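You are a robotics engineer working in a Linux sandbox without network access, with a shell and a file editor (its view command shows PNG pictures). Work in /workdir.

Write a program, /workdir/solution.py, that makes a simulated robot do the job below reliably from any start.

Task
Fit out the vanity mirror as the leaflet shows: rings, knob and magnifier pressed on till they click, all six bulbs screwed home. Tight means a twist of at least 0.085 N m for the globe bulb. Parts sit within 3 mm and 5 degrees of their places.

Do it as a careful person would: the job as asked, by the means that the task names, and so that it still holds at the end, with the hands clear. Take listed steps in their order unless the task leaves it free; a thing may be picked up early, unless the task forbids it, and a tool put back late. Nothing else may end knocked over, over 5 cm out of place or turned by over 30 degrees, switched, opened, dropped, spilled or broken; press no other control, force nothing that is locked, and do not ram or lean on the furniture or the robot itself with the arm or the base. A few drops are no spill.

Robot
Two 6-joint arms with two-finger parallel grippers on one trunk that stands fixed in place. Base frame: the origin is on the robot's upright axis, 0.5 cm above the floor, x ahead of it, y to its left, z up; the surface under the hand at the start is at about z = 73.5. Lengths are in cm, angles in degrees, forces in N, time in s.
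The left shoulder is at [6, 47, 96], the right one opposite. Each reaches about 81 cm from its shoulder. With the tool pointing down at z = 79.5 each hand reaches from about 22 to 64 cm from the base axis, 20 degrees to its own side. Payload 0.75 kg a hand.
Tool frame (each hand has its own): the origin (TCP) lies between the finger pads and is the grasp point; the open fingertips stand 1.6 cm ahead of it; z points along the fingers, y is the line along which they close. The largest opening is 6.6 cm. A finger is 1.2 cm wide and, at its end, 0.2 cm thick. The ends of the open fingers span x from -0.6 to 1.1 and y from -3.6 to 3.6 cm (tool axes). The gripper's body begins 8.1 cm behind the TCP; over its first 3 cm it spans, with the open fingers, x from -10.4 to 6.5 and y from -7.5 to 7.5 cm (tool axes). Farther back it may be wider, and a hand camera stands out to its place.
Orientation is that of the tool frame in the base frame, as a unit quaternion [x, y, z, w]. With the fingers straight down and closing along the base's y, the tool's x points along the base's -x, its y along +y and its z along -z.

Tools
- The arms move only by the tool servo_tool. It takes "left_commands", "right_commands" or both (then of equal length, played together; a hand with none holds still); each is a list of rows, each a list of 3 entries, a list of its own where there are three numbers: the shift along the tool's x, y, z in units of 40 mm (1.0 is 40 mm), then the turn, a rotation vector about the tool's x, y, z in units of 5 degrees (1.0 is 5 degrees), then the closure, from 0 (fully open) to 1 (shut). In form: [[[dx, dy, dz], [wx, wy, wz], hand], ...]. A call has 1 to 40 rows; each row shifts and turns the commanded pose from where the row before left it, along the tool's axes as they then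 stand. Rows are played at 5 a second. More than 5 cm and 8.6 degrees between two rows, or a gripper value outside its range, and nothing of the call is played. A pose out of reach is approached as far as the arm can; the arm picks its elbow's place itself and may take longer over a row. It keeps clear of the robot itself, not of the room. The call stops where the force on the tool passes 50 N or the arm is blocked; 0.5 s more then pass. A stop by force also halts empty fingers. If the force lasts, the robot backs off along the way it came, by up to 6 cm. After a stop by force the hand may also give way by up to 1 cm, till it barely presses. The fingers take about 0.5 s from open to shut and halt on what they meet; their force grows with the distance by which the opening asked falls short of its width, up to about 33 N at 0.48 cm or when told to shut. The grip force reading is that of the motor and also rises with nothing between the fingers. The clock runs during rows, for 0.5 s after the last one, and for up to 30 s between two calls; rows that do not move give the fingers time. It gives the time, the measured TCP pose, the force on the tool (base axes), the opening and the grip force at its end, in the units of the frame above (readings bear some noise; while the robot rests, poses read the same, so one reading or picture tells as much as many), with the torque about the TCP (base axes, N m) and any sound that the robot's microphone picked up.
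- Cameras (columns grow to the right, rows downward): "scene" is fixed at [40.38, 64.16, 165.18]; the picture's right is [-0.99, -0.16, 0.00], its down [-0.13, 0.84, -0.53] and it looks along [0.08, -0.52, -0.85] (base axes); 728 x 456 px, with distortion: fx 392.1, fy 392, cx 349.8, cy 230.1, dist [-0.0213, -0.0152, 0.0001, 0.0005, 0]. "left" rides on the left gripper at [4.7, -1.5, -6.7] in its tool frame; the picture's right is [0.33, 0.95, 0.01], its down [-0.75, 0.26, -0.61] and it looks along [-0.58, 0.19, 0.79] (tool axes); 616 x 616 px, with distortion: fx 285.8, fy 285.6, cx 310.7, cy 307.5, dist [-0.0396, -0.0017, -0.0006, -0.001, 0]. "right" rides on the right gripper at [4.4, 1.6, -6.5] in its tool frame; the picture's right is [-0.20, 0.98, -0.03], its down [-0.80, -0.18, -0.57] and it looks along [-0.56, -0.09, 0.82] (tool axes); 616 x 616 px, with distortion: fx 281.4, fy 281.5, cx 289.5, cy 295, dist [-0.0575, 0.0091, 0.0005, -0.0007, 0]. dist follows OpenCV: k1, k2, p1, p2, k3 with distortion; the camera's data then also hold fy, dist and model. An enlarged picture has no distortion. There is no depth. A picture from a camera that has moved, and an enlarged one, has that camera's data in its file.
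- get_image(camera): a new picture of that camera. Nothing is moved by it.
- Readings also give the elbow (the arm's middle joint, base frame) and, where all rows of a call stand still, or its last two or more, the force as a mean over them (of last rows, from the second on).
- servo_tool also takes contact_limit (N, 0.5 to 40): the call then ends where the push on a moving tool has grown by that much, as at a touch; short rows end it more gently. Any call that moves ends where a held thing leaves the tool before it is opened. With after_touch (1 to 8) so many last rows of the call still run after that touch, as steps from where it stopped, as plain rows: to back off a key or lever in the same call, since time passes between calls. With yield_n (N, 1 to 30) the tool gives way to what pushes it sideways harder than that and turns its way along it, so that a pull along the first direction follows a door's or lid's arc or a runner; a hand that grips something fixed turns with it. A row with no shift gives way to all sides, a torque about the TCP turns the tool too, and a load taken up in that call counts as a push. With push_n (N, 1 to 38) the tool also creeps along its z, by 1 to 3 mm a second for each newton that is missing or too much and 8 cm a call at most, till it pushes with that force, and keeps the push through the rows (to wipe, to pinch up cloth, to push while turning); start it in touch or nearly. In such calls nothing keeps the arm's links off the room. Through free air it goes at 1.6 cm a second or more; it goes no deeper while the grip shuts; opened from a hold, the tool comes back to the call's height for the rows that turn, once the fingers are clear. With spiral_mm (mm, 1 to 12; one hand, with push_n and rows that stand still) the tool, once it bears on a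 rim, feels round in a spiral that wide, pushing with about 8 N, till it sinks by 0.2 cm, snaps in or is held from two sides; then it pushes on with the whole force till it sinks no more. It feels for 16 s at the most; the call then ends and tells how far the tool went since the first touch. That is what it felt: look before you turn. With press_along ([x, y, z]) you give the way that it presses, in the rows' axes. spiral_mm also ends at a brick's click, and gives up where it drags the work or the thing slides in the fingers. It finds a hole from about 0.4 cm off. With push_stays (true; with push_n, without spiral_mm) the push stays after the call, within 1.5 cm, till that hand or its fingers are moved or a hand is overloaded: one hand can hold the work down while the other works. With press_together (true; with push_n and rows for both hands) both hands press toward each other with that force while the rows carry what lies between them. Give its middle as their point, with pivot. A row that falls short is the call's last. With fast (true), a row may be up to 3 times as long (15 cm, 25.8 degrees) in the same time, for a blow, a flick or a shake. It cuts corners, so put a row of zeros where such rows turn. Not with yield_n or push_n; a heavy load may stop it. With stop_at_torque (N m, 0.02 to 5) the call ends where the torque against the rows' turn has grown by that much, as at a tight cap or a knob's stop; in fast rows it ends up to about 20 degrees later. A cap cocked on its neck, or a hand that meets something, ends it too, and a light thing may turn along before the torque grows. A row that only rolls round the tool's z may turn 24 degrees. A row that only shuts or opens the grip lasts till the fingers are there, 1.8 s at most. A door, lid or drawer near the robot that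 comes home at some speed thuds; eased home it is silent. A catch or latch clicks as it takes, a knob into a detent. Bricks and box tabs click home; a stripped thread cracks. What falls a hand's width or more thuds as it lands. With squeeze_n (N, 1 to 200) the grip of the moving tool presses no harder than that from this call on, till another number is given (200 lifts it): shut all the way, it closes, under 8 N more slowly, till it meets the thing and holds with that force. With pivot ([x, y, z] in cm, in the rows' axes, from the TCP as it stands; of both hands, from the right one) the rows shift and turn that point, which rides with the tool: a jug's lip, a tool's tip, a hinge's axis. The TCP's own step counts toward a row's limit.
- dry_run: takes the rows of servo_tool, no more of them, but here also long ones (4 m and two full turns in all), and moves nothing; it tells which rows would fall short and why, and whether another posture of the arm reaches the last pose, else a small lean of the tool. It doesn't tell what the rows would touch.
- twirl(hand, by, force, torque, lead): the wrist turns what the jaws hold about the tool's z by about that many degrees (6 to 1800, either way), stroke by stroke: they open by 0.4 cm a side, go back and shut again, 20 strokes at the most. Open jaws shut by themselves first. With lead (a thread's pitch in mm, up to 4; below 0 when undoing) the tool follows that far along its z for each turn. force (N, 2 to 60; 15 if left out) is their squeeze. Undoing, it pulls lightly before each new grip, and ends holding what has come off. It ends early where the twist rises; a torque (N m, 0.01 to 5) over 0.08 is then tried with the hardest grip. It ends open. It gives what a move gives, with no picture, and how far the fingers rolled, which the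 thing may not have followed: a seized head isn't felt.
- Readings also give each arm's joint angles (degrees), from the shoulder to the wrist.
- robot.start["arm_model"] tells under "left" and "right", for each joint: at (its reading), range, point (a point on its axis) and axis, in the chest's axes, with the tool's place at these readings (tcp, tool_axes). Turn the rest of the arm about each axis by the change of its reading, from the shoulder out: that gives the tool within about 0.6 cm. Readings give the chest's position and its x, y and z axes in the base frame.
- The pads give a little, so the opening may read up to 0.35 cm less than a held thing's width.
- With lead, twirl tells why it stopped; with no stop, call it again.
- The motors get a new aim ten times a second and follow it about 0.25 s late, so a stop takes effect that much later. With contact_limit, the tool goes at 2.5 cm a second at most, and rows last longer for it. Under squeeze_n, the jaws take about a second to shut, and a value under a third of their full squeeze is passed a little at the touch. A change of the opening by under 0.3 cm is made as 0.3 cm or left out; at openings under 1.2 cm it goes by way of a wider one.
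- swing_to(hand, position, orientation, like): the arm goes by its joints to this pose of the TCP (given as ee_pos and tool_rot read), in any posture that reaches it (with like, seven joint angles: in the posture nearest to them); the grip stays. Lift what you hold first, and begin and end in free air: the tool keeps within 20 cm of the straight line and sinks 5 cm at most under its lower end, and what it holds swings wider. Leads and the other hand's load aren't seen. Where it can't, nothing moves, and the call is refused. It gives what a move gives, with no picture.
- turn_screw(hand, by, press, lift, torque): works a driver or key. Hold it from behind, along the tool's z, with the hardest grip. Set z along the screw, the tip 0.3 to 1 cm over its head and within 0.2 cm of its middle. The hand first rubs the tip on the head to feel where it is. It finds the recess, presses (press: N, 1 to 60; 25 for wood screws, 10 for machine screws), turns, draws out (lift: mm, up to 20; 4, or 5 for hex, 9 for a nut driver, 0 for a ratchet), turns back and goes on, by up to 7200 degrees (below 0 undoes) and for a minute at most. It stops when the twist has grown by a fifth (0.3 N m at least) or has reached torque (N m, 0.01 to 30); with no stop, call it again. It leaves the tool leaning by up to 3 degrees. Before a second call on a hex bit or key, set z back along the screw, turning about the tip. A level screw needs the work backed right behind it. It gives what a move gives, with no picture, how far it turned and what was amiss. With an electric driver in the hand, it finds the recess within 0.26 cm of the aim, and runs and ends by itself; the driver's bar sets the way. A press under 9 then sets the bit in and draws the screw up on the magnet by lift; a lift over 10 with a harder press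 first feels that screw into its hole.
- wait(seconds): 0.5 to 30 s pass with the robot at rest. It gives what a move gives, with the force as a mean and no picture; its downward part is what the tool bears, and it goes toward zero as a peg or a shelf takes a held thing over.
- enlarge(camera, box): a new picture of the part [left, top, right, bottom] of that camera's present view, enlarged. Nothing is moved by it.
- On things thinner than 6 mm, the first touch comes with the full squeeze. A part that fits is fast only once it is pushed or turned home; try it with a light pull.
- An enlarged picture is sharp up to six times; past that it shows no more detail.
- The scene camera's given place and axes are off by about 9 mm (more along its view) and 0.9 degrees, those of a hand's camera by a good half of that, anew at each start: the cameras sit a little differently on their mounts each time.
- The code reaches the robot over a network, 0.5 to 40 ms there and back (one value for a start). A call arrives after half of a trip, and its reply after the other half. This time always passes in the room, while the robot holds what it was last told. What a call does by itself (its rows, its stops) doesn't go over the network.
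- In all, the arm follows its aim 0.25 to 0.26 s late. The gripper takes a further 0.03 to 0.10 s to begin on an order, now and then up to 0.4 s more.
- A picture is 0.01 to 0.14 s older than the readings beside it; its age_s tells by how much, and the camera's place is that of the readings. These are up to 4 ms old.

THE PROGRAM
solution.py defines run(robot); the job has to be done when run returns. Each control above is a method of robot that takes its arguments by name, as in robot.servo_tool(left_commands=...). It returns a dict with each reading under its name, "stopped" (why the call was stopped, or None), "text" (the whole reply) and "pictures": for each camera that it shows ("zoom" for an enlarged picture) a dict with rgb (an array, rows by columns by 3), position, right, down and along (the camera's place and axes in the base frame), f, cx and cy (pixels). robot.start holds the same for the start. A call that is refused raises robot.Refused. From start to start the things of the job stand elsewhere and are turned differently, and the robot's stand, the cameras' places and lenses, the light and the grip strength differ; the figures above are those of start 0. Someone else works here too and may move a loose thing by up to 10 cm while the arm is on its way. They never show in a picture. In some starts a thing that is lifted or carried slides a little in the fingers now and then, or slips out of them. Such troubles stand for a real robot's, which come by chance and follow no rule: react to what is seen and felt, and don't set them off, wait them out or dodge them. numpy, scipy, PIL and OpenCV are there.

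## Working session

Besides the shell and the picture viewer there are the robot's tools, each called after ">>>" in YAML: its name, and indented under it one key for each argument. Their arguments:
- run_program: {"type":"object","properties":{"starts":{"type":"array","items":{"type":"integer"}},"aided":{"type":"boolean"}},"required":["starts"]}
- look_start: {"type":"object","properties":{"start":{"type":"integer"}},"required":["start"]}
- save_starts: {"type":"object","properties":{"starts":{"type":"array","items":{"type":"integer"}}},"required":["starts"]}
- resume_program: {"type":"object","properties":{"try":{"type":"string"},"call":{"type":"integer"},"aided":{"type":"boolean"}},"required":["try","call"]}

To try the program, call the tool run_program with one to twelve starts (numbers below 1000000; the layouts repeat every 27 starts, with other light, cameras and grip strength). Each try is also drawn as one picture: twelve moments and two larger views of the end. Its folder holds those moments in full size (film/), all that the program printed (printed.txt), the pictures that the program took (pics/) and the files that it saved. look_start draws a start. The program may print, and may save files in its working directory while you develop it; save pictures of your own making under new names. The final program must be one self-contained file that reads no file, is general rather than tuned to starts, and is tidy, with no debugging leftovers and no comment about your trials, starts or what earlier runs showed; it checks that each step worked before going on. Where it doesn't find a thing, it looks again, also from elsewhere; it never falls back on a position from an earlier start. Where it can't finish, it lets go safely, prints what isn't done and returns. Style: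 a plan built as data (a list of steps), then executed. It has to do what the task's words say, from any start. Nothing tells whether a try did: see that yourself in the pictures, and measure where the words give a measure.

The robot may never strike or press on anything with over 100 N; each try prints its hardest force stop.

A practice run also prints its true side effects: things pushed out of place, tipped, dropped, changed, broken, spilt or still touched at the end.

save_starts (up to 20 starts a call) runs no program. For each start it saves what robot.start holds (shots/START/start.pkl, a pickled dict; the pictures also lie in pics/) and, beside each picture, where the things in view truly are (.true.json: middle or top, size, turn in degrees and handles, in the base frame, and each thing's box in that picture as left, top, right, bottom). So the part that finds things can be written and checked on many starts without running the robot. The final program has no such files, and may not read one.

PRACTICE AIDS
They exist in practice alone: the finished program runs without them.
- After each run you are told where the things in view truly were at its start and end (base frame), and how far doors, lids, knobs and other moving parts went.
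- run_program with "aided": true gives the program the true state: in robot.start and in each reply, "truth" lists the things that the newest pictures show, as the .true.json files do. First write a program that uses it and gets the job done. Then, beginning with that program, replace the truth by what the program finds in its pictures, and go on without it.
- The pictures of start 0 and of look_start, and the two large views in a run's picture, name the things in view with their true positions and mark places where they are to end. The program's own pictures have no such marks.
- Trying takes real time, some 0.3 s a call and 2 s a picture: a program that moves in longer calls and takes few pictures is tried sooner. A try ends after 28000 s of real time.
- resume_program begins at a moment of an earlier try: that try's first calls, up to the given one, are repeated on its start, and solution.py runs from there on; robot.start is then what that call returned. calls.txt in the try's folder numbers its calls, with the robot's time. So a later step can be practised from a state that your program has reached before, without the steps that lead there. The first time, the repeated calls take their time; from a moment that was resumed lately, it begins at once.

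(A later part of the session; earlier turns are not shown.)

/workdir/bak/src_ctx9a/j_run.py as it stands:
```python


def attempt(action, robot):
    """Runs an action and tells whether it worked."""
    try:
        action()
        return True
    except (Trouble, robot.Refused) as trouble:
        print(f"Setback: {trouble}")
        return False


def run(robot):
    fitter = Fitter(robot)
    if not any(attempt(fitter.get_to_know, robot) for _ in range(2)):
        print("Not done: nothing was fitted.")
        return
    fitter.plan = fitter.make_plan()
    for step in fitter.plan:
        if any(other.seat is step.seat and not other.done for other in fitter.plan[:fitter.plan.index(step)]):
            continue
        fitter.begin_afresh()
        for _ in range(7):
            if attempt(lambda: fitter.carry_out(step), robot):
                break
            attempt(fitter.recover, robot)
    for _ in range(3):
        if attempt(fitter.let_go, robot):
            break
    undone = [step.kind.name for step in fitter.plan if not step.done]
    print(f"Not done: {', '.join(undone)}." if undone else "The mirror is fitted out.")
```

```bash
cd /workdir && cat src/i_fitter.py src/j_run.py
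```

```text
# ---------------------------------------------------------------- fitting the parts

PRESSING_OPENINGS = {KNOB: 1.2, MAGNIFIER: 2.0, RING: 2.8}
GLOBE_ON_AXIS, SINKING = np.array([0.12, 0.0, 0.1]), THREAD_PITCH / 360.0
RUNNING_SQUEEZE, TIGHTENING_SQUEEZE, TWIST_WANTED = 4.5, 12, 0.17


def swivelled(view, load, tool):
    """The few poses that match the view best, of all into which a part can turn and slide between the pads."""
    kind, own = load.kind, load.pose
    if kind is BULB:
        globe = best_shift(view, globe_contours, tool @ own, tool.R.T[::2], 1.0)
        globe = fit_pose(view, globe_contours, tool @ own, spread([0.2] * 3, [0.1] * 3), start=globe).pose
        marks = range(-30, 31, 5)
        poses = [globe @ Pose(turn(by), np.zeros(3)) for by in np.transpose(combinations(marks, marks, (0,)))]
    else:
        middle, square = Z * kind.height / 2.0, turn_between(own.R[:, 2], own.R[:, 2] * [1, 0, 1]) @ own.R
        poses = [tool @ anchored(turn(Y * by) @ square, middle, own(middle) * [1, 0, 1]) for by in range(-48, 49, 6)]
        poses = [best_shift(view, kind.raised_contours, pose, tool.R.T[::2], 1.2) for pose in poses]
    counts = np.array([len(gather(view, pose, kind.raised_contours(view, pose))[0]) for pose in poses])
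    merits = [contrast(view, kind.raised_contours, pose, np.zeros((1, 3)), 4.0)[0] for pose in poses]
    return [poses[k] for k in np.argsort(merits * ramp(counts, 0.0, 0.7 * counts.max()))[-10:]]


def strokes(angle, span):
    """Rolls, back and on, that together turn by this angle and stay within the span."""
    count = math.ceil(angle / (span[1] - span[0]))
    stroke = angle / count
    return [(np.clip(-0.5 * stroke, span[0], span[1] - stroke), stroke)] + [(-stroke, stroke)] * (count - 1)


class Fitter(Bench):
    """The moves by which parts are brought to the mirror and made fast."""

    # ------------------------------------------------------------ getting about

    def travel(self, arm, goal):
        """Brings the tool down to a pose, by the shortest of some ways that clears everything."""
        body = [finger_points(arm.opening), GRIPPER_BODY] + (arm.load.outside() if arm.load else [])
        body, terrain, ways = np.concatenate(body), self.terrain(), []
        for level in (8.0, 12.0, 17.0, 23.0):
            start, end = (arm.raised(pose, max(self.table + level - pose.p[2], 0.0)) for pose in (arm.pose, goal))
            first, last = arm.joints(start), arm.joints(end)
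            for stops in ([first, last], [first, HOME + WAIST * first[0], HOME + WAIST * last[0], last]):
                path = [q for ends in zip(stops, stops[1:]) for q in arm.arc(*ends)]
                hazard = terrain.hazard(np.array([self.calibration.tool(arm.hand, q)(body) for q in path]))
                ways.append((hazard + 0.02 * (len(path) + level), start, path))
        _, start, path = min(ways, key=lambda way: way[0])
        if norm(start.p - arm.pose.p) > 0.3:
            arm.glide(start, 2.5)
        arm.move(path + path[-1:])
        arm.jump(arm.command)
        arm.glide(goal, 2.0)

    def go_home(self, arm):
        if not arm.at_home:
            self.travel(arm, self.calibration.tool(arm.hand, HOME))

    def make_way_for(self, arm):
        self.go_home(next(other for other in self.arms if other is not arm))

    def come_over(self, arm, goal):
        """Comes to well above a pose on the mirror, and looks at the mirror from where the camera overlooks it."""
        back = -unit(flat(goal.R[:, 2])) * min(10.0 * math.tan(math.radians(max(lean_of(goal) - 15.0, 0.0))), 7.0)
        lookouts = [arm.raised(goal.shifted(share * back), 5.0) for share in (1.0, 0.5, 0.0)]
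        self.make_way_for(arm)
        self.travel(arm, min(lookouts, key=lambda pose: np.isinf(arm.strain(pose)) or pose.p[2] < lookouts[-1].p[2] - 0.5))
        view = self.sight_mirror(arm)
        if norm(flat(arm.pose.p - goal.p)) > 1.0:
            arm.glide(arm.raised(goal, 4.0), 2.5)
        return view

    def sight_mirror(self, arm, insisting=True):
        """Looks at the mirror from where the arm stands and measures what it carries."""
        view = arm.look()
        found = self.follow_mirror(view, arm.carried())
        if arm.load:
            self.measure_load(arm, view)
        if insisting and not found and self.blindness(arm, arm.pose) < 1.0:
            raise Trouble("the mirror is not where it was")
        return view

    # ------------------------------------------------------------ picking up and laying down

    def locate(self, arm, part):
        """The pose of a loose part, seen from just above it. Where it was missed before and the look over the
        table has found it again, a faint outline will do."""
        view, kind = arm.look(), part.kind
        if self.faces_mirror(view):
            self.follow_mirror(view)
        view.place()
        shape = globe_contours if kind is BULB else kind.contours
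        confirmed = self.misses_at(kind, part.pose.p) > 0
        start = best_shift(view, shape, part.pose, [X, Y], 0.5 if confirmed else 2.0)
        start = best_shift(view, shape, start, [X, Y], 0.4)
        fit = fit_pose(view, shape, start, spread(0.4, 0.4, 0.3 if kind is BULB else 0.08, [0.3] * 3), (8, 6, 4, 3, 2))
        clear = fit.support > 0.45 and contrast(view, shape, fit.pose, np.zeros((1, 3)))[0] > kind.distinctness + 0.05
        mounted = any(norm(flat(other.pose.p - fit.pose.p)) < 1.5 for other in self.mounted() if other.kind is kind)
        if mounted or not clear and not confirmed:
            self.missed.append(copy.copy(part))
            raise Trouble(f"the {kind.name} is no longer where it was")
        if kind is not BULB:
            return upright([*fit.pose.p[:2], max(fit.pose.p[2], self.support_under(fit.pose.p) - 0.2)])
        pose = self.lie_of_bulb([view], fit.pose.p, part.pose)
        return fit_pose(view, bulb_contours, pose, spread([0.1] * 3, [5.0] * 3), (10, 8, 6, 4, 3)).pose

    def pick(self, move, leniency):
        """Lifts the part and tells whether it did; it doesn't if the part lies too differently for this hold."""
        arm, part, kind = move.arm, move.part, move.part.kind
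        before, grasp = part.pose, part.pose @ move.hold
        self.make_way_for(arm)
        arm.grip(FULL_OPENING)
        self.travel(arm, hovering(grasp))
        part.pose = self.locate(arm, part)
        grasp = Pose(turn_between(before.R[:, 2], part.pose.R[:, 2]) @ before.R, part.pose.p) @ move.hold
        change = max(norm(part.pose.p - before.p) / 0.7, angle_between(part.pose.R[:, 2], before.R[:, 2]) / 12.0)
        usable = np.isfinite(efforts(arm, grasp[None], kind.opening, self.terrain(without=part))[0])
        if change > leniency + (1.0 if usable else 0.25):
            return False
        arm.grip(kind.opening)
        arm.settle(grasp)
        arm.grip(0.0, kind.squeeze)
        if not kind.fills(arm.opening):
            arm.open_to(kind.opening)
            self.missed.append(copy.copy(part))
            raise Trouble(f"the fingers missed the {kind.name}")
        self.loose.remove(part)
        held = arm.pose.inverse() @ part.pose
        arm.load = Part(kind, Pose(held.R, held.p * [1.0, 0.0, 1.0]))
        arm.rise(6.0)
        self.measure_load(arm, arm.look())
        return True

    def measure_load(self, arm, view):
        """Finds how the part sits in the fingers; it may have slid."""
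        kind, expected, tool = arm.load.kind, arm.carried().pose, arm.pose
        if not kind.fills(arm.opening):
            arm.load = None
            raise Trouble(f"the {kind.name} has left the fingers")
        view.place()
        axes = np.kron(np.eye(2), tool.R)
        doubt = axes @ spread(0.15, 0.08, 0.15, [4.0] * 3 if kind is BULB else [0.7, 2.5, 0.7]) @ axes.T
        fit = fit_pose(view, kind.raised_contours, expected, doubt, (8, 5, 3, 2, 2))
        if fit.support < 0.72:
            starts = swivelled(view, arm.load, tool)
            fits = [fit_pose(view, kind.raised_contours, start, 4.0 * doubt, (8, 5, 3, 2, 2)) for start in starts]
            fit = max([fit] + [other for other in fits if other.support > max(fit.support + 0.12, 0.7)
                               and other.matches > fit.matches], key=lambda other: other.support)
        if fit.support > 0.5:
            arm.load.pose = tool.inverse() @ fit.pose

    def lay_down(self, arm, pose):
        kind, goal, height = arm.load.kind, pose @ arm.load.pose.inverse(), pose.p[2] - self.support_under(pose.p)
        self.travel(arm, arm.raised(goal, 4.0))
        view = arm.look()
        if self.faces_mirror(view):
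            self.follow_mirror(view, arm.carried())
        self.measure_load(arm, view)
        rotation = turn_between(goal.R @ arm.load.pose.R[:, 2], pose.R[:, 2]) @ goal.R
        place = np.r_[pose.p[:2], self.support_under(pose.p) + height]
        arm.settle(anchored(rotation, arm.load.pose.p, place - 0.1 * Z))
        self.loose.append(Part(kind, Pose(pose.R, np.r_[arm.carried().pose.p[:2], place[2]])))
        self.release(arm, kind)

    def release(self, arm, kind):
        posture = arm.q
        arm.grip(kind.opening)
        arm.load = None
        arm.centre(posture)
        arm.follow(arm.line(hovering(arm.pose), 1.5), free=False)
        self.calibration.loosen_mirror(0.1, 0.3)

    # ------------------------------------------------------------ putting on

    def put_on(self, arm, step):
        """Slides the carried part onto its peg or socket and lets go. Where it lands on the rim it is felt into
        place, unless it is so far off that it would tip in the fingers; then it is set down anew."""
        kind, step.askew = step.kind, False
        planned, allowance = Router(self, step).seating_rotation(arm), np.zeros(3)

        def over(height):
            rotation = turn_between(planned @ arm.load.pose.R[:, 2], Z) @ planned
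            return anchored(rotation, arm.load.pose.p, self.mirror(step.seat) + allowance + Z * height)

        def offset():
            return arm.carried().pose.p - self.mirror(step.seat)

        for near_enough in np.linspace(0.09, 0.22, 9):
            if angle_between(planned @ arm.load.pose.R[:, 2], Z) > 4.0:
                planned = Router(self, step).seating_rotation(arm)
            self.come_over(arm, over(kind.entering + 2.0))
            arm.glide(over(kind.entering + 2.0))
            self.sight_mirror(arm)
            arm.follow(arm.line(over(kind.entering - 0.5), 1.0), free=False)
            for _ in range(2 * (kind is BULB)):
                if kind.entering - 0.35 < offset()[2] < kind.entering:
                    arm.follow(arm.line(over(kind.entering - 0.5), 1.0), free=False)
            if offset()[2] < kind.entering - 0.28:
                arm.follow(arm.line(over(kind.resting - 0.2), 0.5), free=False)
            begun = offset()[2] < kind.entering + (0.3 if norm(offset()[:2]) < near_enough else -0.28)
            allowance = np.clip(allowance - 0.45 * flat(offset()), -0.2, 0.2)
            if kind is not BULB and begun and offset()[2] > kind.resting + 0.25:
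                arm.feel_round()
                self.calibration.loosen_mirror(0.1, 0.3)
            self.calibration.loosen_mirror(0.05, 0.15)
            if offset()[2] < kind.resting + 0.5:
                self.sight_mirror(arm, insisting=False)
            step.placed = self.clicked or offset()[2] < kind.resting + 0.35 and norm(offset()[:2]) < 0.4
            if step.placed:
                if kind is BULB:
                    self.start_thread(arm, step)
                return self.release(arm, kind)
            arm.back_off(kind.entering + 4.5 - offset()[2])
            self.sight_mirror(arm, insisting=False)
        raise Trouble(f"the {kind.name} does not go on")

    def start_thread(self, arm, step):
        """Turns the carried bulb a little about its axis, as far as there is room, so that it can't lift out."""
        globe = np.r_[arm.carried().pose.p[:2], self.mirror.p[2] + BULB.resting - 0.3]
        tools = anchored(spin(-Z, np.arange(0.0, 29.0, 4.0)) @ arm.pose.R, arm.load.pose.p, globe)
        costs = efforts(arm, tools, BULB.opening, self.terrain_before(step))
        count = np.argmin(np.r_[costs[1:] < costs[0] + 4.5, False])
        if count:
            arm.follow(arm.line(tools[count], 0.5), free=False)

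    def bring(self, step):
        """Brings a part to the step's seat, laying it down between if one hold doesn't get it there."""
        for leniency in np.linspace(0.0, 1.0, 10) ** 2:
            move = Router(self, step).best_move()
            if self.pick(move, leniency):
                if move.relay is None:
                    return self.put_on(move.arm, step)
                self.lay_down(move.arm, move.relay)
        raise Trouble(f"no {step.kind.name} could be brought to its place")

    # ------------------------------------------------------------ making fast

    def press(self, step):
        """Presses a part down with the fingertips, harder and harder, till it clicks."""
        opening, rise = PRESSING_OPENINGS[step.kind], Z * (step.kind.resting + step.kind.height)
        towards, leans = combinations(YAWS, LEANS)
        tips = TIP_CORNERS[1] - 0.52 * X * (leans[:, None] == 0.0)
        tools, terrain = anchored(leaning(rise, towards, leans).R, tips, self.mirror(step.seat) + rise), self.terrain()
        costs = np.array([efforts(arm, tools.shifted(0.8 * Z), opening, terrain) + arm.at_home
                          + self.blindness(arm, tools.shifted(3.0 * Z)) for arm in self.arms])
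        if not np.isfinite(costs).any():
            raise Trouble(f"the {step.kind.name} is out of reach")
        which, k = np.unravel_index(costs.argmin(), costs.shape)
        arm = self.arms[which]

        def over(height):
            return anchored(tools.R[k], tips[k], self.mirror(step.seat) + rise + Z * height)

        view = self.come_over(arm, over(2.0))
        seated = self.mirror @ upright(step.seat + Z * step.kind.resting)
        fit = fit_pose(view, step.kind.raised_contours, seated, spread([0.1] * 3, [1.0] * 3), (4, 3, 2, 2))
        step.askew = fit.support < 0.48
        if step.askew:
            raise Trouble(f"the {step.kind.name} sits askew")
        arm.grip(opening)
        for near_enough in (0.3, 0.3, 0.4, np.inf):
            path = arm.line(over(-0.15), 1.0)
            arm.follow(path + path[-1:] * 2, free=False)
            if norm(flat(arm.pose(tips[k]) - seated.p)) < near_enough:
                break
            arm.back_off(4.0)
        touching, unloaded = arm.command, arm.force
        for force in range(6, 48, 4):
            if self.clicked or arm.stopped or arm.force[2] > 42.0:
                break
            lacking = np.clip(force * Z - (arm.force - unloaded), -6.0, 6.0)
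            arm.send([arm.command + arm.bear_down(arm.pose(tips[k]), -lacking)] * 4)
        arm.send([0.5 * (touching + arm.command), touching])
        arm.back_off(3.0)
        self.calibration.loosen_mirror(0.15, 0.5)
        if not self.clicked:
            raise Trouble(f"the {step.kind.name} did not click")

    def screwing_pose(self, step):
        """The arm and tool rotation for turning a bulb, how far the tool can roll to each side, and how widely
        the fingers can open meanwhile."""
        terrain, rolls, choices = self.terrain_before(step), np.arange(-168.0, 169.0, 6.0), []
        globe, middle = self.mirror(step.seat) + Z * SCREWED_HOME, len(rolls) // 2
        for arm in self.arms:
            towards, leans = combinations(outward(arm.hand, globe) + np.arange(-45, 46, 15), (0, 8, *range(15, 51, 5)))
            tools = anchored(leaning(globe, towards[:, None], leans[:, None], rolls).R, GLOBE_ON_AXIS, globe)
            costs = efforts(arm, tools, BULB.opening, terrain)
            costs[(np.abs(tools.R[..., 2, 1]) > 0.27) | (costs > costs[:, middle, None] + 3.5)] = np.inf
            for k in np.flatnonzero(np.isfinite(costs[:, middle])):
                back, on = (np.argmax(np.isinf(np.r_[side, np.inf])) for side in (costs[k, middle::-1], costs[k, middle:]))
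                span, stroke = (rolls[middle - back + 1], rolls[middle + on - 1]), tools[k, middle - back + 1:middle + on]
                if span[1] - span[0] >= 30.0:
                    slowness = 150.0 / ((span[1] - span[0]) * math.cos(math.radians(leans[k])))
                    opening = max([BULB.opening] + [wide for wide in (5.7, 6.2) if terrain.cramp(stroke, wide).max() <= 2.0])
                    choices.append((costs[k, middle] + slowness + arm.at_home, arm, tools.R[k, middle], span, opening))
        if not choices:
            raise Trouble("the bulb is out of reach")
        return min(choices, key=lambda choice: choice[0])[1:]

    def bulb_height(self, arm, step, expected):
        view = self.sight_mirror(arm)
        globe = upright(self.mirror(step.seat) + Z * expected)
        start = best_shift(view, globe_contours, globe, [Z, np.zeros(3)], 0.8, 1.5)
        fit = fit_pose(view, globe_contours, start, spread(0.04, 0.04, 0.3, [0.1] * 3), (5, 3, 2, 2))
        if fit.support < 0.4:
            raise Trouble("the bulb is not in its socket")
        return fit.pose.p[2] - self.mirror.p[2]

    def screw(self, step):
        """Runs a bulb down with a light grip, looking between rounds how far it has sunk, and ends when it
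        sinks no more and has taken the wanted twist."""
        arm, rotation, (low, high), opening = self.screwing_pose(step)
        upright_share, squeeze = -rotation[2, 2], RUNNING_SQUEEZE
        spare = 120.0 + 220.0 * norm(flat(rotation[:, 2]))

        def at(height):
            return anchored(rotation, GLOBE_ON_AXIS, self.mirror(step.seat) + Z * height)

        self.come_over(arm, at(BULB.resting + 2.0))
        arm.grip(FULL_OPENING)
        arm.glide(hovering(at(BULB.resting)))
        height = self.bulb_height(arm, step, BULB.resting)
        for _ in range(9):
            left = max(height - SCREWED_HOME, 0.0) / SINKING
            ending = left < 140.0
            angle = left + spare if ending else min(left - 50.0, 660.0)
            span = (max(low, -30.0), min(high - 6.0, 24.0)) if ending else (low, high)
            way_in = arm.line(at(height - 0.5 * min(angle, left) * SINKING), 1.0)
            arm.grip(opening)
            arm.follow(way_in)
            rolled = upright_share * self.turn_bulb(arm, way_in[-1], strokes(angle / upright_share, span), opening, squeeze)
            twist = upright_share * self.tighten(arm, TWIST_WANTED / upright_share) if ending else 0.0
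            sinking = min(rolled, left) * SINKING
            self.wind_back(arm, way_in[-1], SIDE[arm.hand] * (arm.joints(at(height)) - arm.q)[5], opening)
            arm.follow(arm.line(hovering(at(BULB.resting)), 1.5), free=False)
            arm.jump(arm.command)
            arm.grip(FULL_OPENING)
            self.calibration.loosen_mirror(0.15, 0.6)
            before, height = height, self.bulb_height(arm, step, height - sinking)
            held_back = (angle if ending else rolled) * SINKING - (before - height)
            if held_back > 0.045 and height < SCREWED_HOME + 0.15 and twist >= 0.75 * TWIST_WANTED:
                return
            squeeze += 2.5 * (not ending and held_back > 0.6 * sinking)
        raise Trouble("the bulb does not get tight")

    @staticmethod
    def wind_back(arm, posture, angle, opening):
        """Opens the fingers and rolls them round the globe without touching it."""
        arm.grip(opening, RUNNING_SQUEEZE)
        arm.centre(posture)
        arm.roll(angle, opening, RUNNING_SQUEEZE)
        arm.centre(posture)

    def turn_bulb(self, arm, posture, rolls, opening, squeeze):
        """Plays the strokes, and tells how far the shut fingers rolled before the bulb stayed behind."""
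        rolled = 0.0
        for back, on in rolls:
            self.wind_back(arm, posture, back, opening)
            if not arm.roll(on, 0.0, squeeze):
                break
            if arm.opening < 1.5 * GLOBE_RADIUS:
                raise Trouble("the fingers missed the bulb")
            rolled += on
        return rolled

    @staticmethod
    def tighten(arm, wanted):
        """Rolls on a little at a time with a firm grip, and tells the greatest torque that it met."""
        torque = 0.0
        for _ in range(5):
            arm.roll(2.0, 0.0, TIGHTENING_SQUEEZE)
            torque = max(torque, -arm.torque @ arm.pose.R[:, 2])
            if torque >= wanted:
                break
        return torque

    # ------------------------------------------------------------ the plan

    def recover(self):
        """Lays down what is still carried, takes the hands clear and looks over the table again."""
        self.setbacks += 1
        for arm in self.arms:
            arm.shunned += [] if arm.at_home else [arm.q]
        self.let_go()
        self.survey()

    def let_go(self):
        """Lays down what the hands hold, unless it is stuck where it is, and takes them home."""
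        for arm in sorted(self.arms, key=lambda arm: arm.at_home):
            if arm.load and arm.load.kind.fills(arm.opening) and arm.stops_in_a_row < 3:
                self.lay_down(arm, Router(self, Step(arm.load.kind, np.zeros(3))).resting_place(arm))
            arm.load = None
            arm.open_to(max(arm.opening + 1.6, 3.4))
            self.go_home(arm)
            arm.grip(FULL_OPENING)

    def make_plan(self):
        """The leaflet's steps in their order; of the sockets, those farthest from the bulbs' arm come first."""
        bulbs = [part.pose.p for part in self.loose if part.kind is BULB]
        hand = min(SIDE, key=lambda side: sum(radius(side, place) for place in bulbs))
        sockets = sorted(SOCKETS, key=lambda socket: -radius(hand, self.mirror(socket)))
        return ([Step(KNOB, THIN_PEG), Step(MAGNIFIER, THICK_PEG)]
                + [Step(RING, socket) for socket in sockets] + [Step(BULB, socket) for socket in sockets])

    def begin_afresh(self):
        self.setbacks = 0
        for arm in self.arms:
            arm.shunned, arm.clicked = [], False

    def carry_out(self, step):
        if any(arm.load for arm in self.arms):
            raise Trouble("a hand is still full")
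        if not step.placed:
            self.bring(step)
        if step.kind is BULB:
            self.screw(step)
        elif not self.clicked:
            self.press(step)
        step.done = True


def attempt(action, robot):
    """Runs an action and tells whether it worked. A picture that can't be made sense of is a setback, too."""
    try:
        action()
        return True
    except (Trouble, robot.Refused, ValueError, IndexError, cv2.error) as trouble:
        print(f"Setback: {trouble}")
        return False


def run(robot):
    fitter = Fitter(robot)
    if not any(attempt(fitter.get_to_know, robot) for _ in range(2)):
        print("Not done: nothing was fitted.")
        return
    fitter.plan = fitter.make_plan()
    for step in fitter.plan:
        if any(other.seat is step.seat and not other.done for other in fitter.plan[:fitter.plan.index(step)]):
            continue
        fitter.begin_afresh()
        for _ in range(7):
            if attempt(lambda: fitter.carry_out(step), robot):
                break
            attempt(fitter.recover, robot)
    for _ in range(3):
        if attempt(fitter.let_go, robot):
            break
    undone = [step.kind.name for step in fitter.plan if not step.done]
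    print(f"Not done: {', '.join(undone)}." if undone else "The mirror is fitted out.")
```

```bash
cd /workdir && md5sum solution.py && cp solution.py bak/solution_ctx10a.py; df -h /workdir | tail -1; du -sh runs
```

```text
f956975e13c2986fdd401711be14199f  solution.py
/dev/vda        252G   14G   68G  18% /
13G	runs
```

>>> run_program:
  starts: [387,388,389,390,391,392,393,394,395,396,397,398]

```text
start 387: the program ran to its end; ended at 1775 s after 975 calls; force stops 0; side effects: none; picture: runs/049_start387/film.png
truly, at the start (base frame, cm): vanity mirror middle [48.5, 0.6, 76.5], turned -92.0 degrees; trim ring middle [64.6, -32.5, 75.1], turned -48.0 degrees; trim ring middle [55.4, -24.6, 75.1], turned 141.0 degrees; trim ring middle [52.4, -34.2, 75.1], turned -6.0 degrees; trim ring middle [31.0, -26.4, 75.1], turned -128.0 degrees; trim ring middle [34.9, -43.5, 75.1], turned -174.0 degrees; trim ring middle [38.5, -26.8, 75.1], turned -127.0 degrees; globe bulb middle [60.2, 23.5, 76.0], turned -17.0 degrees; globe bulb middle [55.5, 41.2, 76.0], turned 96.0 degrees; globe bulb middle [42.3, 40.0, 76.0], turned -154.0 degrees; globe bulb middle [29.0, 33.5, 76.0], turned -24.0 degrees; globe bulb middle [29.2, 23.9, 75.9], turned -3.0 degrees; globe bulb middle [60.8, 33.5, 76.0], turned 174.0 degrees; dimmer knob middle [29.1, 6.0, 75.3], turned 154.0 degrees; magnifying mirror middle [43.7, -33.8, 75.2], turned -130.0 degrees; bulb rack middle [43.4, 28.9, 75.5], turned -86.0 degrees
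truly, at the end (base frame, cm): vanity mirror middle [48.2, 0.6, 76.5], turned -96.0 degrees; trim ring middle [41.5, 13.0, 77.7], turned 7.0 degrees; trim ring middle [38.9, -10.0, 77.7], turned 32.0 degrees; trim ring middle [55.8, -11.9, 77.7], turned 139.0 degrees; trim ring middle [58.4, 11.1, 77.7], turned 64.0 degrees; trim ring middle [49.9, 12.1, 77.7], turned 2.0 degrees; trim ring middle [47.4, -11.0, 77.7], turned 147.0 degrees; globe bulb middle [55.8, -11.9, 80.3], turned -167.0 degrees; globe bulb middle [41.5, 13.0, 80.3], turned -17.0 degrees; globe bulb middle [47.4, -11.0, 80.3], turned 48.0 degrees; globe bulb middle [49.9, 12.1, 80.3], turned 15.0 degrees; globe bulb middle [38.9, -10.0, 80.3], turned 75.0 degrees; globe bulb middle [58.4, 11.1, 80.3], turned 15.0 degrees; dimmer knob middle [37.8, -2.3, 77.9], turned -32.0 degrees; magnifying mirror middle [38.6, 5.2, 77.8], turned 16.0 degrees; bulb rack middle [43.4, 28.9, 75.5], turned -86.0 degrees
The mirror is fitted out.

start 388: the program ran to its end; ended at 1573 s after 920 calls; force stops 0; side effects: none; picture: runs/049_start388/film.png
truly, at the start (base frame, cm): vanity mirror middle [43.6, 0.3, 76.3], turned -95.0 degrees; trim ring middle [60.9, -3.8, 74.9], turned 77.0 degrees; trim ring middle [27.9, -36.2, 74.9], turned -95.0 degrees; trim ring middle [48.4, -19.9, 74.9], turned 91.0 degrees; trim ring middle [41.7, -37.6, 74.9], turned -46.0 degrees; trim ring middle [52.0, -40.7, 74.9], turned -128.0 degrees; trim ring middle [56.2, -22.6, 74.9], turned -112.0 degrees; globe bulb middle [39.2, 41.8, 75.8], turned 27.0 degrees; globe bulb middle [55.8, 43.7, 75.8], turned -29.0 degrees; globe bulb middle [70.8, 30.2, 75.8], turned 164.0 degrees;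 globe bulb middle [35.0, 21.6, 75.7], turned 158.0 degrees; globe bulb middle [67.7, 15.4, 75.7], turned 0.0 degrees; globe bulb middle [52.9, 18.1, 75.8], turned 90.0 degrees; dimmer knob middle [27.9, -28.8, 75.1], turned -3.0 degrees; magnifying mirror middle [32.0, -19.6, 75.0], turned 165.0 degrees; bulb rack middle [50.9, 28.9, 75.3], turned -90.0 degrees
truly, at the end (base frame, cm): vanity mirror middle [43.5, 0.3, 76.3], turned -95.0 degrees; trim ring middle [51.5, -12.0, 77.5], turned -178.0 degrees; trim ring middle [44.9, 11.8, 77.5], turned 155.0 degrees; trim ring middle [36.5, 12.5, 77.5], turned 15.0 degrees; trim ring middle [34.5, -10.6, 77.5], turned -32.0 degrees; trim ring middle [43.0, -11.3, 77.5], turned -100.0 degrees; trim ring middle [53.4, 11.1, 77.5], turned -113.0 degrees; globe bulb middle [43.0, -11.3, 80.1], turned 76.0 degrees; globe bulb middle [34.5, -10.6, 80.1], turned 61.0 degrees; globe bulb middle [53.4, 11.1, 80.1], turned 30.0 degrees; globe bulb middle [51.5, -12.0, 80.1], turned 62.0 degrees; globe bulb middle [44.9, 11.8, 80.1], turned -30.0 degrees; globe bulb middle [36.5, 12.5, 80.1], turned -14.0 degrees; dimmer knob middle [33.2, -2.9, 77.7], turned 27.0 degrees; magnifying mirror middle [33.8, 4.6, 77.6], turned 61.0 degrees; bulb rack middle [50.9, 28.9, 75.3], turned -90.0 degrees
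The mirror is fitted out.

start 389: the program ran to its end; ended at 1728 s after 979 calls; force stops 0; side effects: none; picture: runs/049_start389/film.png
truly, at the start (base frame, cm): 
truly, at the end (base frame, cm): 
The mirror is fitted out.

start 390: the program ran to its end; ended at 1893 s after 1074 calls; force stops 0; side effects: none; picture: runs/049_start390/film.png
truly, at the start (base frame, cm): vanity mirror middle [43.3, -9.2, 76.7], turned -80.0 degrees; trim ring middle [35.1, -40.6, 75.3], turned 120.0 degrees; trim ring middle [50.5, -35.4, 75.3], turned -115.0 degrees; trim ring middle [40.3, -35.7, 75.3], turned 3.0 degrees; trim ring middle [59.4, -28.1, 75.3], turned 178.0 degrees; trim ring middle [69.0, -41.4, 75.3], turned 169.0 degrees; trim ring middle [56.9, -37.1, 75.3], turned 14.0 degrees; globe bulb middle [28.2, 11.6, 76.2], turned -176.0 degrees; globe bulb middle [45.1, 11.4, 76.2], turned 72.0 degrees; globe bulb middle [30.2, 32.9, 76.2], turned 15.0 degrees; globe bulb middle [60.5, 27.3, 76.2], turned 109.0 degrees; globe bulb middle [25.5, 19.2, 76.2], turned 157.0 degrees; globe bulb middle [59.3, 13.3, 76.2], turned -91.0 degrees; dimmer knob middle [34.0, -31.1, 75.5], turned 101.0 degrees; magnifying mirror middle [58.9, -50.1, 75.4], turned -15.0 degrees; bulb rack middle [39.3, 18.9, 75.7], turned -84.0 degrees
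truly, at the end (base frame, cm): vanity mirror middle [43.1, -9.6, 76.7], turned -82.0 degrees; trim ring middle [50.4, 3.2, 77.9], turned -8.0 degrees; trim ring middle [45.2, -21.0, 77.9], turned 78.0 degrees; trim ring middle [53.6, -19.8, 77.9], turned 1.0 degrees; trim ring middle [42.0, 2.0, 77.9], turned -109.0 degrees; trim ring middle [33.6, 0.8, 77.9], turned -58.0 degrees; trim ring middle [36.8, -22.2, 77.9], turned -14.0 degrees; globe bulb middle [42.0, 2.0, 80.5], turned -12.0 degrees; globe bulb middle [33.6, 0.8, 80.5], turned 89.0 degrees; globe bulb middle [36.8, -22.2, 80.5], turned -150.0 degrees; globe bulb middle [53.6, -19.8, 80.5], turned -152.0 degrees; globe bulb middle [50.4, 3.2, 80.5], turned -16.0 degrees; globe bulb middle [45.2, -21.0, 80.5], turned -152.0 degrees; dimmer knob middle [33.8, -14.9, 78.1], turned 117.0 degrees; magnifying mirror middle [32.7, -7.5, 78.0], turned 163.0 degrees; bulb rack middle [39.2, 19.1, 75.7], turned -85.0 degrees
Setback: the ring is no longer where it was
The mirror is fitted out.

start 391: the program ran to its end; ended at 1759 s after 998 calls; force stops 0; side effects: none; picture: runs/049_start391/film.png
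truly, at the start (base frame, cm): vanity mirror middle [46.0, -2.2, 76.8], turned -95.0 degrees; trim ring middle [34.4, -21.0, 75.4], turned -147.0 degrees; trim ring middle [33.7, -28.8, 75.4], turned 178.0 degrees; trim ring middle [58.8, -24.1, 75.4], turned 128.0 degrees; trim ring middle [62.5, -32.5, 75.4], turned 144.0 degrees; trim ring middle [26.9, -34.3, 75.4], turned -32.0 degrees; trim ring middle [47.5, -41.0, 75.4], turned -110.0 degrees; globe bulb middle [33.4, 27.0, 76.4], turned 22.0 degrees; globe bulb middle [42.8, 45.5, 76.4], turned -166.0 degrees; globe bulb middle [70.6, 26.2, 76.3], turned -169.0 degrees; globe bulb middle [41.1, 39.8, 76.4], turned -123.0 degrees; globe bulb middle [52.5, 18.3, 76.4], turned -122.0 degrees; globe bulb middle [65.8, 17.1, 76.4], turned -9.0 degrees; dimmer knob middle [47.7, -24.6, 75.6], turned 167.0 degrees; magnifying mirror middle [26.9, -24.7, 75.5], turned -14.0 degrees; bulb rack middle [48.7, 28.0, 75.8], turned -97.0 degrees
truly, at the end (base frame, cm): vanity mirror middle [45.6, -1.9, 76.8], turned -96.0 degrees; trim ring middle [45.0, -13.5, 78.0], turned -176.0 degrees; trim ring middle [47.3, 9.6, 78.0], turned 72.0 degrees; trim ring middle [55.7, 8.8, 78.0], turned -158.0 degrees; trim ring middle [38.8, 10.4, 78.0], turned -138.0 degrees; trim ring middle [53.5, -14.3, 78.0], turned -49.0 degrees; globe bulb middle [53.5, -14.3, 80.6], turned -153.0 degrees; globe bulb middle [45.0, -13.5, 80.6], turned 59.0 degrees; globe bulb middle [55.7, 8.8, 80.6], turned -30.0 degrees; globe bulb middle [38.8, 10.4, 80.6], turned -15.0 degrees; globe bulb middle [47.3, 9.6, 80.6], turned 1.0 degrees; dimmer knob middle [35.3, -4.9, 78.2], turned -163.0 degrees; magnifying mirror middle [36.0,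 2.5, 78.1], turned 9.0 degrees; bulb rack middle [48.7, 28.0, 75.8], turned -97.0 degrees
Setback: the magnifier is no longer where it was
The mirror is fitted out.

start 392: the program ran to its end; ended at 1644 s after 955 calls; force stops 0; side effects: none; picture: runs/049_start392/film.png
truly, at the start (base frame, cm): vanity mirror middle [46.1, 2.0, 76.7], turned -93.0 degrees; trim ring middle [31.8, -27.8, 75.2], turned -63.0 degrees; trim ring middle [50.9, -38.6, 75.2], turned -4.0 degrees; trim ring middle [44.3, -40.1, 75.2], turned 27.0 degrees; trim ring middle [42.0, -21.9, 75.2], turned 15.0 degrees; trim ring middle [64.7, -13.6, 75.2], turned -56.0 degrees; trim ring middle [54.0, -28.2, 75.2], turned 166.0 degrees; globe bulb middle [37.4, 39.0, 76.2], turned -93.0 degrees; globe bulb middle [29.4, 27.7, 76.2], turned -98.0 degrees; globe bulb middle [46.7, 42.1, 76.2], turned -106.0 degrees; globe bulb middle [47.2, 22.0, 76.2], turned -104.0 degrees; globe bulb middle [60.1, 44.4, 76.2], turned -23.0 degrees; globe bulb middle [62.2, 22.5, 76.2], turned -99.0 degrees; dimmer knob middle [54.0, -20.4, 75.5], turned -101.0 degrees; magnifying mirror middle [68.7, -20.7, 75.3], turned -94.0 degrees; bulb rack middle [44.9, 30.8, 75.6], turned -90.0 degrees
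truly, at the end (base frame, cm): vanity mirror middle [45.8, 2.2, 76.7], turned -93.0 degrees; trim ring middle [45.8, -9.4, 77.9], turned -27.0 degrees; trim ring middle [54.3, -9.8, 77.9], turned 178.0 degrees; trim ring middle [46.8, 13.8, 77.9], turned -63.0 degrees; trim ring middle [37.3, -9.0, 77.9], turned 46.0 degrees; trim ring middle [38.3, 14.2, 77.9], turned -26.0 degrees; trim ring middle [55.3, 13.4, 77.9], turned 174.0 degrees; globe bulb middle [38.3, 14.2, 80.5], turned -14.0 degrees; globe bulb middle [46.8, 13.8, 80.5], turned -14.0 degrees; globe bulb middle [55.3, 13.4, 80.5], turned -14.0 degrees; globe bulb middle [54.3, -9.8, 80.5], turned -164.0 degrees; globe bulb middle [45.8, -9.4, 80.5], turned 75.0 degrees; globe bulb middle [37.3, -9.0, 80.5], turned 91.0 degrees; magnifying mirror middle [36.0, 6.2, 78.0], turned -48.0 degrees; bulb rack middle [45.0, 30.8, 75.6], turned -91.0 degrees
The mirror is fitted out.

start 393: the program ran to its end; ended at 2089 s after 1163 calls; force stops 0; side effects: none; picture: runs/049_start393/film.png
truly, at the start (base frame, cm): vanity mirror middle [47.4, -6.7, 75.4], turned 176.0 degrees; trim ring middle [39.9, -32.4, 74.0], turned -167.0 degrees; trim ring middle [45.8, -28.8, 74.0], turned -120.0 degrees; trim ring middle [62.5, -29.6, 74.0], turned -7.0 degrees; trim ring middle [38.1, -38.0, 74.0], turned -120.0 degrees; trim ring middle [54.0, -27.6, 74.0], turned -108.0 degrees; trim ring middle [54.7, -35.3, 74.0], turned 46.0 degrees; globe bulb middle [38.9, 12.5, 74.9], turned -104.0 degrees; globe bulb middle [51.0, 14.0, 74.9], turned -133.0 degrees; globe bulb middle [29.4, 20.7, 74.9], turned -144.0 degrees; globe bulb middle [39.3, 20.3, 75.4], turned 64.0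 degrees; globe bulb middle [44.0, 41.5, 74.9], turned -137.0 degrees; globe bulb middle [66.1, 34.3, 74.8], turned 130.0 degrees; dimmer knob middle [30.2, -29.4, 74.2], turned 162.0 degrees; magnifying mirror middle [46.1, -38.8, 74.1], turned -13.0 degrees; bulb rack middle [47.3, 27.5, 74.4], turned -93.0 degrees
truly, at the end (base frame, cm): vanity mirror middle [45.8, -6.9, 75.4], turned 172.0 degrees; trim ring middle [55.9, -17.5, 76.6], turned -36.0 degrees; trim ring middle [33.0, -14.1, 76.6], turned -69.0 degrees; trim ring middle [35.5, 2.7, 76.6], turned 65.0 degrees; trim ring middle [57.2, -9.1, 76.6], turned 101.0 degrees; trim ring middle [34.2, -5.7, 76.6], turned -94.0 degrees; trim ring middle [58.4, -0.7, 76.6], turned -62.0 degrees; globe bulb middle [58.4, -0.7, 79.2], turned 29.0 degrees; globe bulb middle [33.0, -14.1, 79.2], turned -18.0 degrees; globe bulb middle [57.2, -9.1, 79.2], turned 123.0 degrees; globe bulb middle [35.5, 2.7, 79.2], turned -16.0 degrees; globe bulb middle [55.9, -17.5, 79.2], turned 177.0 degrees; globe bulb middle [34.2, -5.7, 79.2], turned 88.0 degrees; dimmer knob middle [43.3, 3.6, 76.8], turned 37.0 degrees; magnifying mirror middle [50.7, 2.5, 76.7], turned -170.0 degrees; bulb rack middle [47.3, 27.6, 74.4], turned -94.0 degrees
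Setback: the ring is no longer where it was
The mirror is fitted out.

start 394: the program ran to its end; ended at 1559 s after 918 calls; force stops 0; side effects: none; picture: runs/049_start394/film.png
truly, at the start (base frame, cm): 
truly, at the end (base frame, cm): 
The mirror is fitted out.

start 395: the program ran to its end; ended at 1672 s after 923 calls; force stops 0; side effects: none; picture: runs/049_start395/film.png
truly, at the start (base frame, cm): vanity mirror middle [47.7, -2.1, 75.4], turned -99.0 degrees; trim ring middle [29.3, -3.1, 74.0], turned -13.0 degrees; trim ring middle [36.3, -43.9, 74.0], turned -89.0 degrees; trim ring middle [62.7, -31.1, 74.0], turned 89.0 degrees; trim ring middle [31.0, -28.8, 74.0], turned 5.0 degrees; trim ring middle [38.8, -32.2, 74.0], turned 146.0 degrees; trim ring middle [53.1, -27.6, 74.0], turned 26.0 degrees; globe bulb middle [37.3, 33.2, 74.9], turned 131.0 degrees; globe bulb middle [33.9, 22.3, 74.9], turned -43.0 degrees; globe bulb middle [66.9, 27.6, 74.9], turned -101.0 degrees; globe bulb middle [64.7, 19.6, 74.9], turned -123.0 degrees; globe bulb middle [51.1, 16.7, 74.9], turned 75.0 degrees; globe bulb middle [59.3, 38.0, 74.9], turned -97.0 degrees; dimmer knob middle [63.1, -14.8, 74.2], turned -45.0 degrees; magnifying mirror middle [45.5, -34.8, 74.1], turned 1.0 degrees; bulb rack middle [48.4, 25.4, 74.4], turned -93.0 degrees
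truly, at the end (base frame, cm): vanity mirror middle [46.7, -3.2, 75.4], turned -107.0 degrees; trim ring middle [50.5, 7.8, 76.6], turned 86.0 degrees; trim ring middle [42.4, 10.2, 76.6], turned 157.0 degrees; trim ring middle [58.7, 5.4, 76.6], turned 147.0 degrees; trim ring middle [35.7, -12.0, 76.6], turned 127.0 degrees; trim ring middle [52.0, -16.9, 76.6], turned -117.0 degrees; globe bulb middle [42.4, 10.2, 79.2], turned -29.0 degrees; globe bulb middle [50.5, 7.8, 79.2], turned -1.0 degrees; globe bulb middle [43.9, -14.4, 79.2], turned 43.0 degrees; globe bulb middle [52.0, -16.9, 79.2], turned -173.0 degrees; globe bulb middle [58.7, 5.4, 79.2], turned 28.0 degrees; dimmer knob middle [36.0, -4.1, 76.8], turned -97.0 degrees; magnifying mirror middle [38.1, 3.1, 76.7], turned 172.0 degrees; bulb rack middle [48.4, 25.4, 74.4], turned -93.0 degrees
The mirror is fitted out.

start 396: the program ran to its end; ended at 1765 s after 1018 calls; force stops 0; side effects: none; picture: runs/049_start396/film.png
truly, at the start (base frame, cm): vanity mirror middle [41.8, 4.3, 75.7], turned -84.0 degrees; trim ring middle [66.3, -28.7, 74.3], turned -66.0 degrees; trim ring middle [39.4, -24.2, 74.3], turned -4.0 degrees; trim ring middle [50.3, -21.2, 74.3], turned 139.0 degrees; trim ring middle [50.7, -30.3, 74.3], turned -146.0 degrees; trim ring middle [46.4, -35.0, 74.3], turned -82.0 degrees; trim ring middle [60.3, -10.0, 74.3], turned -2.0 degrees; globe bulb middle [62.6, 35.5, 75.2], turned 86.0 degrees; globe bulb middle [25.7, 22.8, 75.2], turned 81.0 degrees; globe bulb middle [60.0, 18.7, 75.2], turned -104.0 degrees; globe bulb middle [28.2, 31.7, 75.2], turned -84.0 degrees; globe bulb middle [37.5, 48.6, 75.2], turned -56.0 degrees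; globe bulb middle [54.8, 27.7, 75.2], turned -138.0 degrees; dimmer knob middle [64.8, -18.4, 74.5], turned -14.0 degrees; magnifying mirror middle [35.5, -31.8, 74.4], turned 164.0 degrees; bulb rack middle [41.9, 30.6, 74.7], turned -85.0 degrees
truly, at the end (base frame, cm): vanity mirror middle [41.4, 4.4, 75.7], turned -84.0 degrees; trim ring middle [32.1, 15.0, 76.9], turned -67.0 degrees; trim ring middle [43.2, -7.1, 76.9], turned 40.0 degrees; trim ring middle [51.6, -6.1, 76.9], turned 36.0 degrees; trim ring middle [49.0, 16.9, 76.9], turned -106.0 degrees; trim ring middle [34.8, -8.1, 76.9], turned -82.0 degrees; trim ring middle [40.6, 15.9, 76.9], turned -122.0 degrees; globe bulb middle [49.0, 16.9, 79.5], turned -27.0 degrees; globe bulb middle [43.2, -7.1, 79.5], turned 107.0 degrees; globe bulb middle [40.6, 15.9, 79.5], turned 16.0 degrees; globe bulb middle [51.6, -6.1, 79.5], turned 95.0 degrees; globe bulb middle [32.1, 15.0, 79.5], turned -13.0 degrees; dimmer knob middle [31.9, -0.7, 77.1], turned 46.0 degrees; magnifying mirror middle [31.1, 6.7, 77.0], turned 0.0 degrees; bulb rack middle [41.9, 30.6, 74.7], turned -85.0 degrees
Setback: the ring sits badly in the fingers
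The mirror is fitted out.

start 397: the program ran to its end; ended at 2121 s after 1268 calls; force stops 0; side effects: none; picture: runs/049_start397/film.png
truly, at the start (base frame, cm): vanity mirror middle [47.6, 1.3, 76.6], turned -95.0 degrees; trim ring middle [40.3, -26.7, 75.2], turned 39.0 degrees; trim ring middle [50.6, -34.1, 75.2], turned -4.0 degrees; trim ring middle [53.1, -18.4, 75.2], turned -68.0 degrees; trim ring middle [35.1, -20.4, 75.2], turned 36.0 degrees; trim ring middle [41.3, -16.9, 75.2], turned -161.0 degrees; trim ring middle [57.6, -36.5, 75.2], turned 97.0 degrees; globe bulb middle [35.4, 23.4, 76.1], turned -158.0 degrees; globe bulb middle [35.9, 45.4, 76.1], turned -150.0 degrees; globe bulb middle [66.4, 12.5, 76.1], turned 175.0 degrees; globe bulb middle [62.4, 33.2, 76.0], turned 48.0 degrees; globe bulb middle [56.1, 42.0, 76.1], turned -91.0 degrees; globe bulb middle [65.7, 22.3, 76.1], turned -112.0 degrees; dimmer knob middle [70.7, -28.5, 75.4], turned -82.0 degrees; magnifying mirror middle [38.7, -39.2, 75.3], turned -58.0 degrees; bulb rack middle [49.0, 30.8, 75.6], turned -93.0 degrees
truly, at the end (base frame, cm): vanity mirror middle [46.9, 1.5, 76.6], turned -95.0 degrees; trim ring middle [37.9, -9.3, 77.8], turned 117.0 degrees; trim ring middle [46.4, -10.1, 77.8], turned 84.0 degrees; trim ring middle [48.4, 13.0, 77.8], turned -98.0 degrees; trim ring middle [56.9, 12.3, 77.8], turned -12.0 degrees; trim ring middle [39.9, 13.8, 77.8], turned 169.0 degrees; trim ring middle [54.8, -10.8, 77.8], turned 156.0 degrees; globe bulb middle [48.4, 13.0, 80.4], turned 1.0 degrees; globe bulb middle [46.4, -10.1, 80.4], turned 45.0 degrees; globe bulb middle [54.8, -10.8, 80.4], turned 73.0 degrees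; globe bulb middle [39.9, 13.8, 80.4], turned -30.0 degrees; globe bulb middle [56.9, 12.3, 80.4], turned 1.0 degrees; globe bulb middle [37.9, -9.3, 80.4], turned 91.0 degrees; dimmer knob middle [79.1, -28.2, 75.4], turned -92.0 degrees; magnifying mirror middle [37.2, 5.9, 77.9], turned 172.0 degrees; bulb rack middle [49.0, 30.8, 75.6], turned -93.0 degrees
Setback: the knob is no longer where it was
Setback: no knob lies where it can be taken
Setback: no knob lies where it can be taken
Setback: no knob lies where it can be taken
Setback: no knob lies where it can be taken
Setback: no knob lies where it can be taken
Setback: no knob lies where it can be taken
Not done: knob.

start 398: the program ran to its end; ended at 1637 s after 918 calls; force stops 0; side effects: none; picture: runs/049_start398/film.png
truly, at the start (base frame, cm): vanity mirror middle [42.3, -2.4, 77.0], turned -101.0 degrees; trim ring middle [35.9, -21.7, 75.6], turned -115.0 degrees; trim ring middle [39.1, -35.3, 75.6], turned 174.0 degrees; trim ring middle [39.1, -42.0, 75.6], turned -74.0 degrees; trim ring middle [55.6, -40.4, 75.6], turned -112.0 degrees; trim ring middle [48.5, -26.8, 75.6], turned 161.0 degrees; trim ring middle [37.6, -28.5, 75.6], turned 14.0 degrees; globe bulb middle [65.3, 12.1, 76.5], turned -153.0 degrees; globe bulb middle [62.3, 34.1, 76.5], turned -1.0 degrees; globe bulb middle [32.6, 35.7, 76.5], turned 152.0 degrees; globe bulb middle [32.6, 23.0, 76.5], turned -14.0 degrees; globe bulb middle [64.8, 22.2, 76.6], turned -6.0 degrees; globe bulb middle [37.3, 45.4, 76.6], turned 65.0 degrees; dimmer knob middle [43.0, -25.9, 75.8], turned 73.0 degrees; magnifying mirror middle [32.9, -37.2, 75.7], turned 97.0 degrees; bulb rack middle [47.1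, 25.7, 76.0], turned -94.0 degrees
truly, at the end (base frame, cm): vanity mirror middle [40.9, -2.7, 77.0], turned -105.0 degrees; trim ring middle [36.1, 10.6, 78.2], turned -163.0 degrees; trim ring middle [52.6, 6.2, 78.2], turned 79.0 degrees; trim ring middle [30.2, -11.9, 78.2], turned -108.0 degrees; trim ring middle [46.7, -16.2, 78.2], turned -99.0 degrees; trim ring middle [38.4, -14.0, 78.2], turned 67.0 degrees; trim ring middle [44.3, 8.4, 78.2], turned -95.0 degrees; globe bulb middle [30.2, -11.9, 80.8], turned 0.0 degrees; globe bulb middle [44.3, 8.4, 80.8], turned -43.0 degrees; globe bulb middle [38.4, -14.0, 80.8], turned 30.0 degrees; globe bulb middle [52.6, 6.2, 80.8], turned 0.0 degrees; globe bulb middle [36.1, 10.6, 80.8], turned -32.0 degrees; globe bulb middle [46.7, -16.2, 80.8], turned -68.0 degrees; dimmer knob middle [30.2, -4.0, 78.4], turned -35.0 degrees; magnifying mirror middle [32.1, 3.2, 78.3], turned 3.0 degrees; bulb rack middle [47.1, 25.7, 76.0], turned -94.0 degrees
The mirror is fitted out.
```

```bash
cd /workdir; ls runs/049_start389 runs/049_start389/film; cat tmp/montage.py
```

```text
runs/049_start389:
calls.txt
film
film.png
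pics
printed.txt
solution.py

runs/049_start389/film:
00_0s.png
01_47s.png
02_107s.png
03_173s.png
04_279s.png
05_390s.png
06_598s.png
07_784s.png
08_974s.png
09_1203s.png
10_1405s.png
11_1728s.png
import sys, cv2, numpy as np
def montage(files, out, cols=3, scale=1.0, labels=None):
    ims=[]
    for i,f in enumerate(files):
        im=cv2.imread(f) if isinstance(f,str) else f
        im=cv2.resize(im,None,fx=scale,fy=scale,interpolation=cv2.INTER_AREA if scale<1 else cv2.INTER_CUBIC)
        lab = labels[i] if labels else (f.split('/')[-1] if isinstance(f,str) else str(i))
        cv2.putText(im,lab,(5,18),0,0.6,(0,255,255),2)
        ims.append(im)
    h=max(i.shape[0] for i in ims); w=max(i.shape[1] for i in ims)
    rows=(len(ims)+cols-1)//cols
    M=np.zeros((rows*h,cols*w,3),np.uint8)
    for k,im in enumerate(ims):
        r,c=divmod(k,cols); M[r*h:r*h+im.shape[0],c*w:c*w+im.shape[1]]=im
    cv2.imwrite(out,M)
if __name__=='__main__':
    montage(sys.argv[4:],sys.argv[1],int(sys.argv[2]),float(sys.argv[3]))
```

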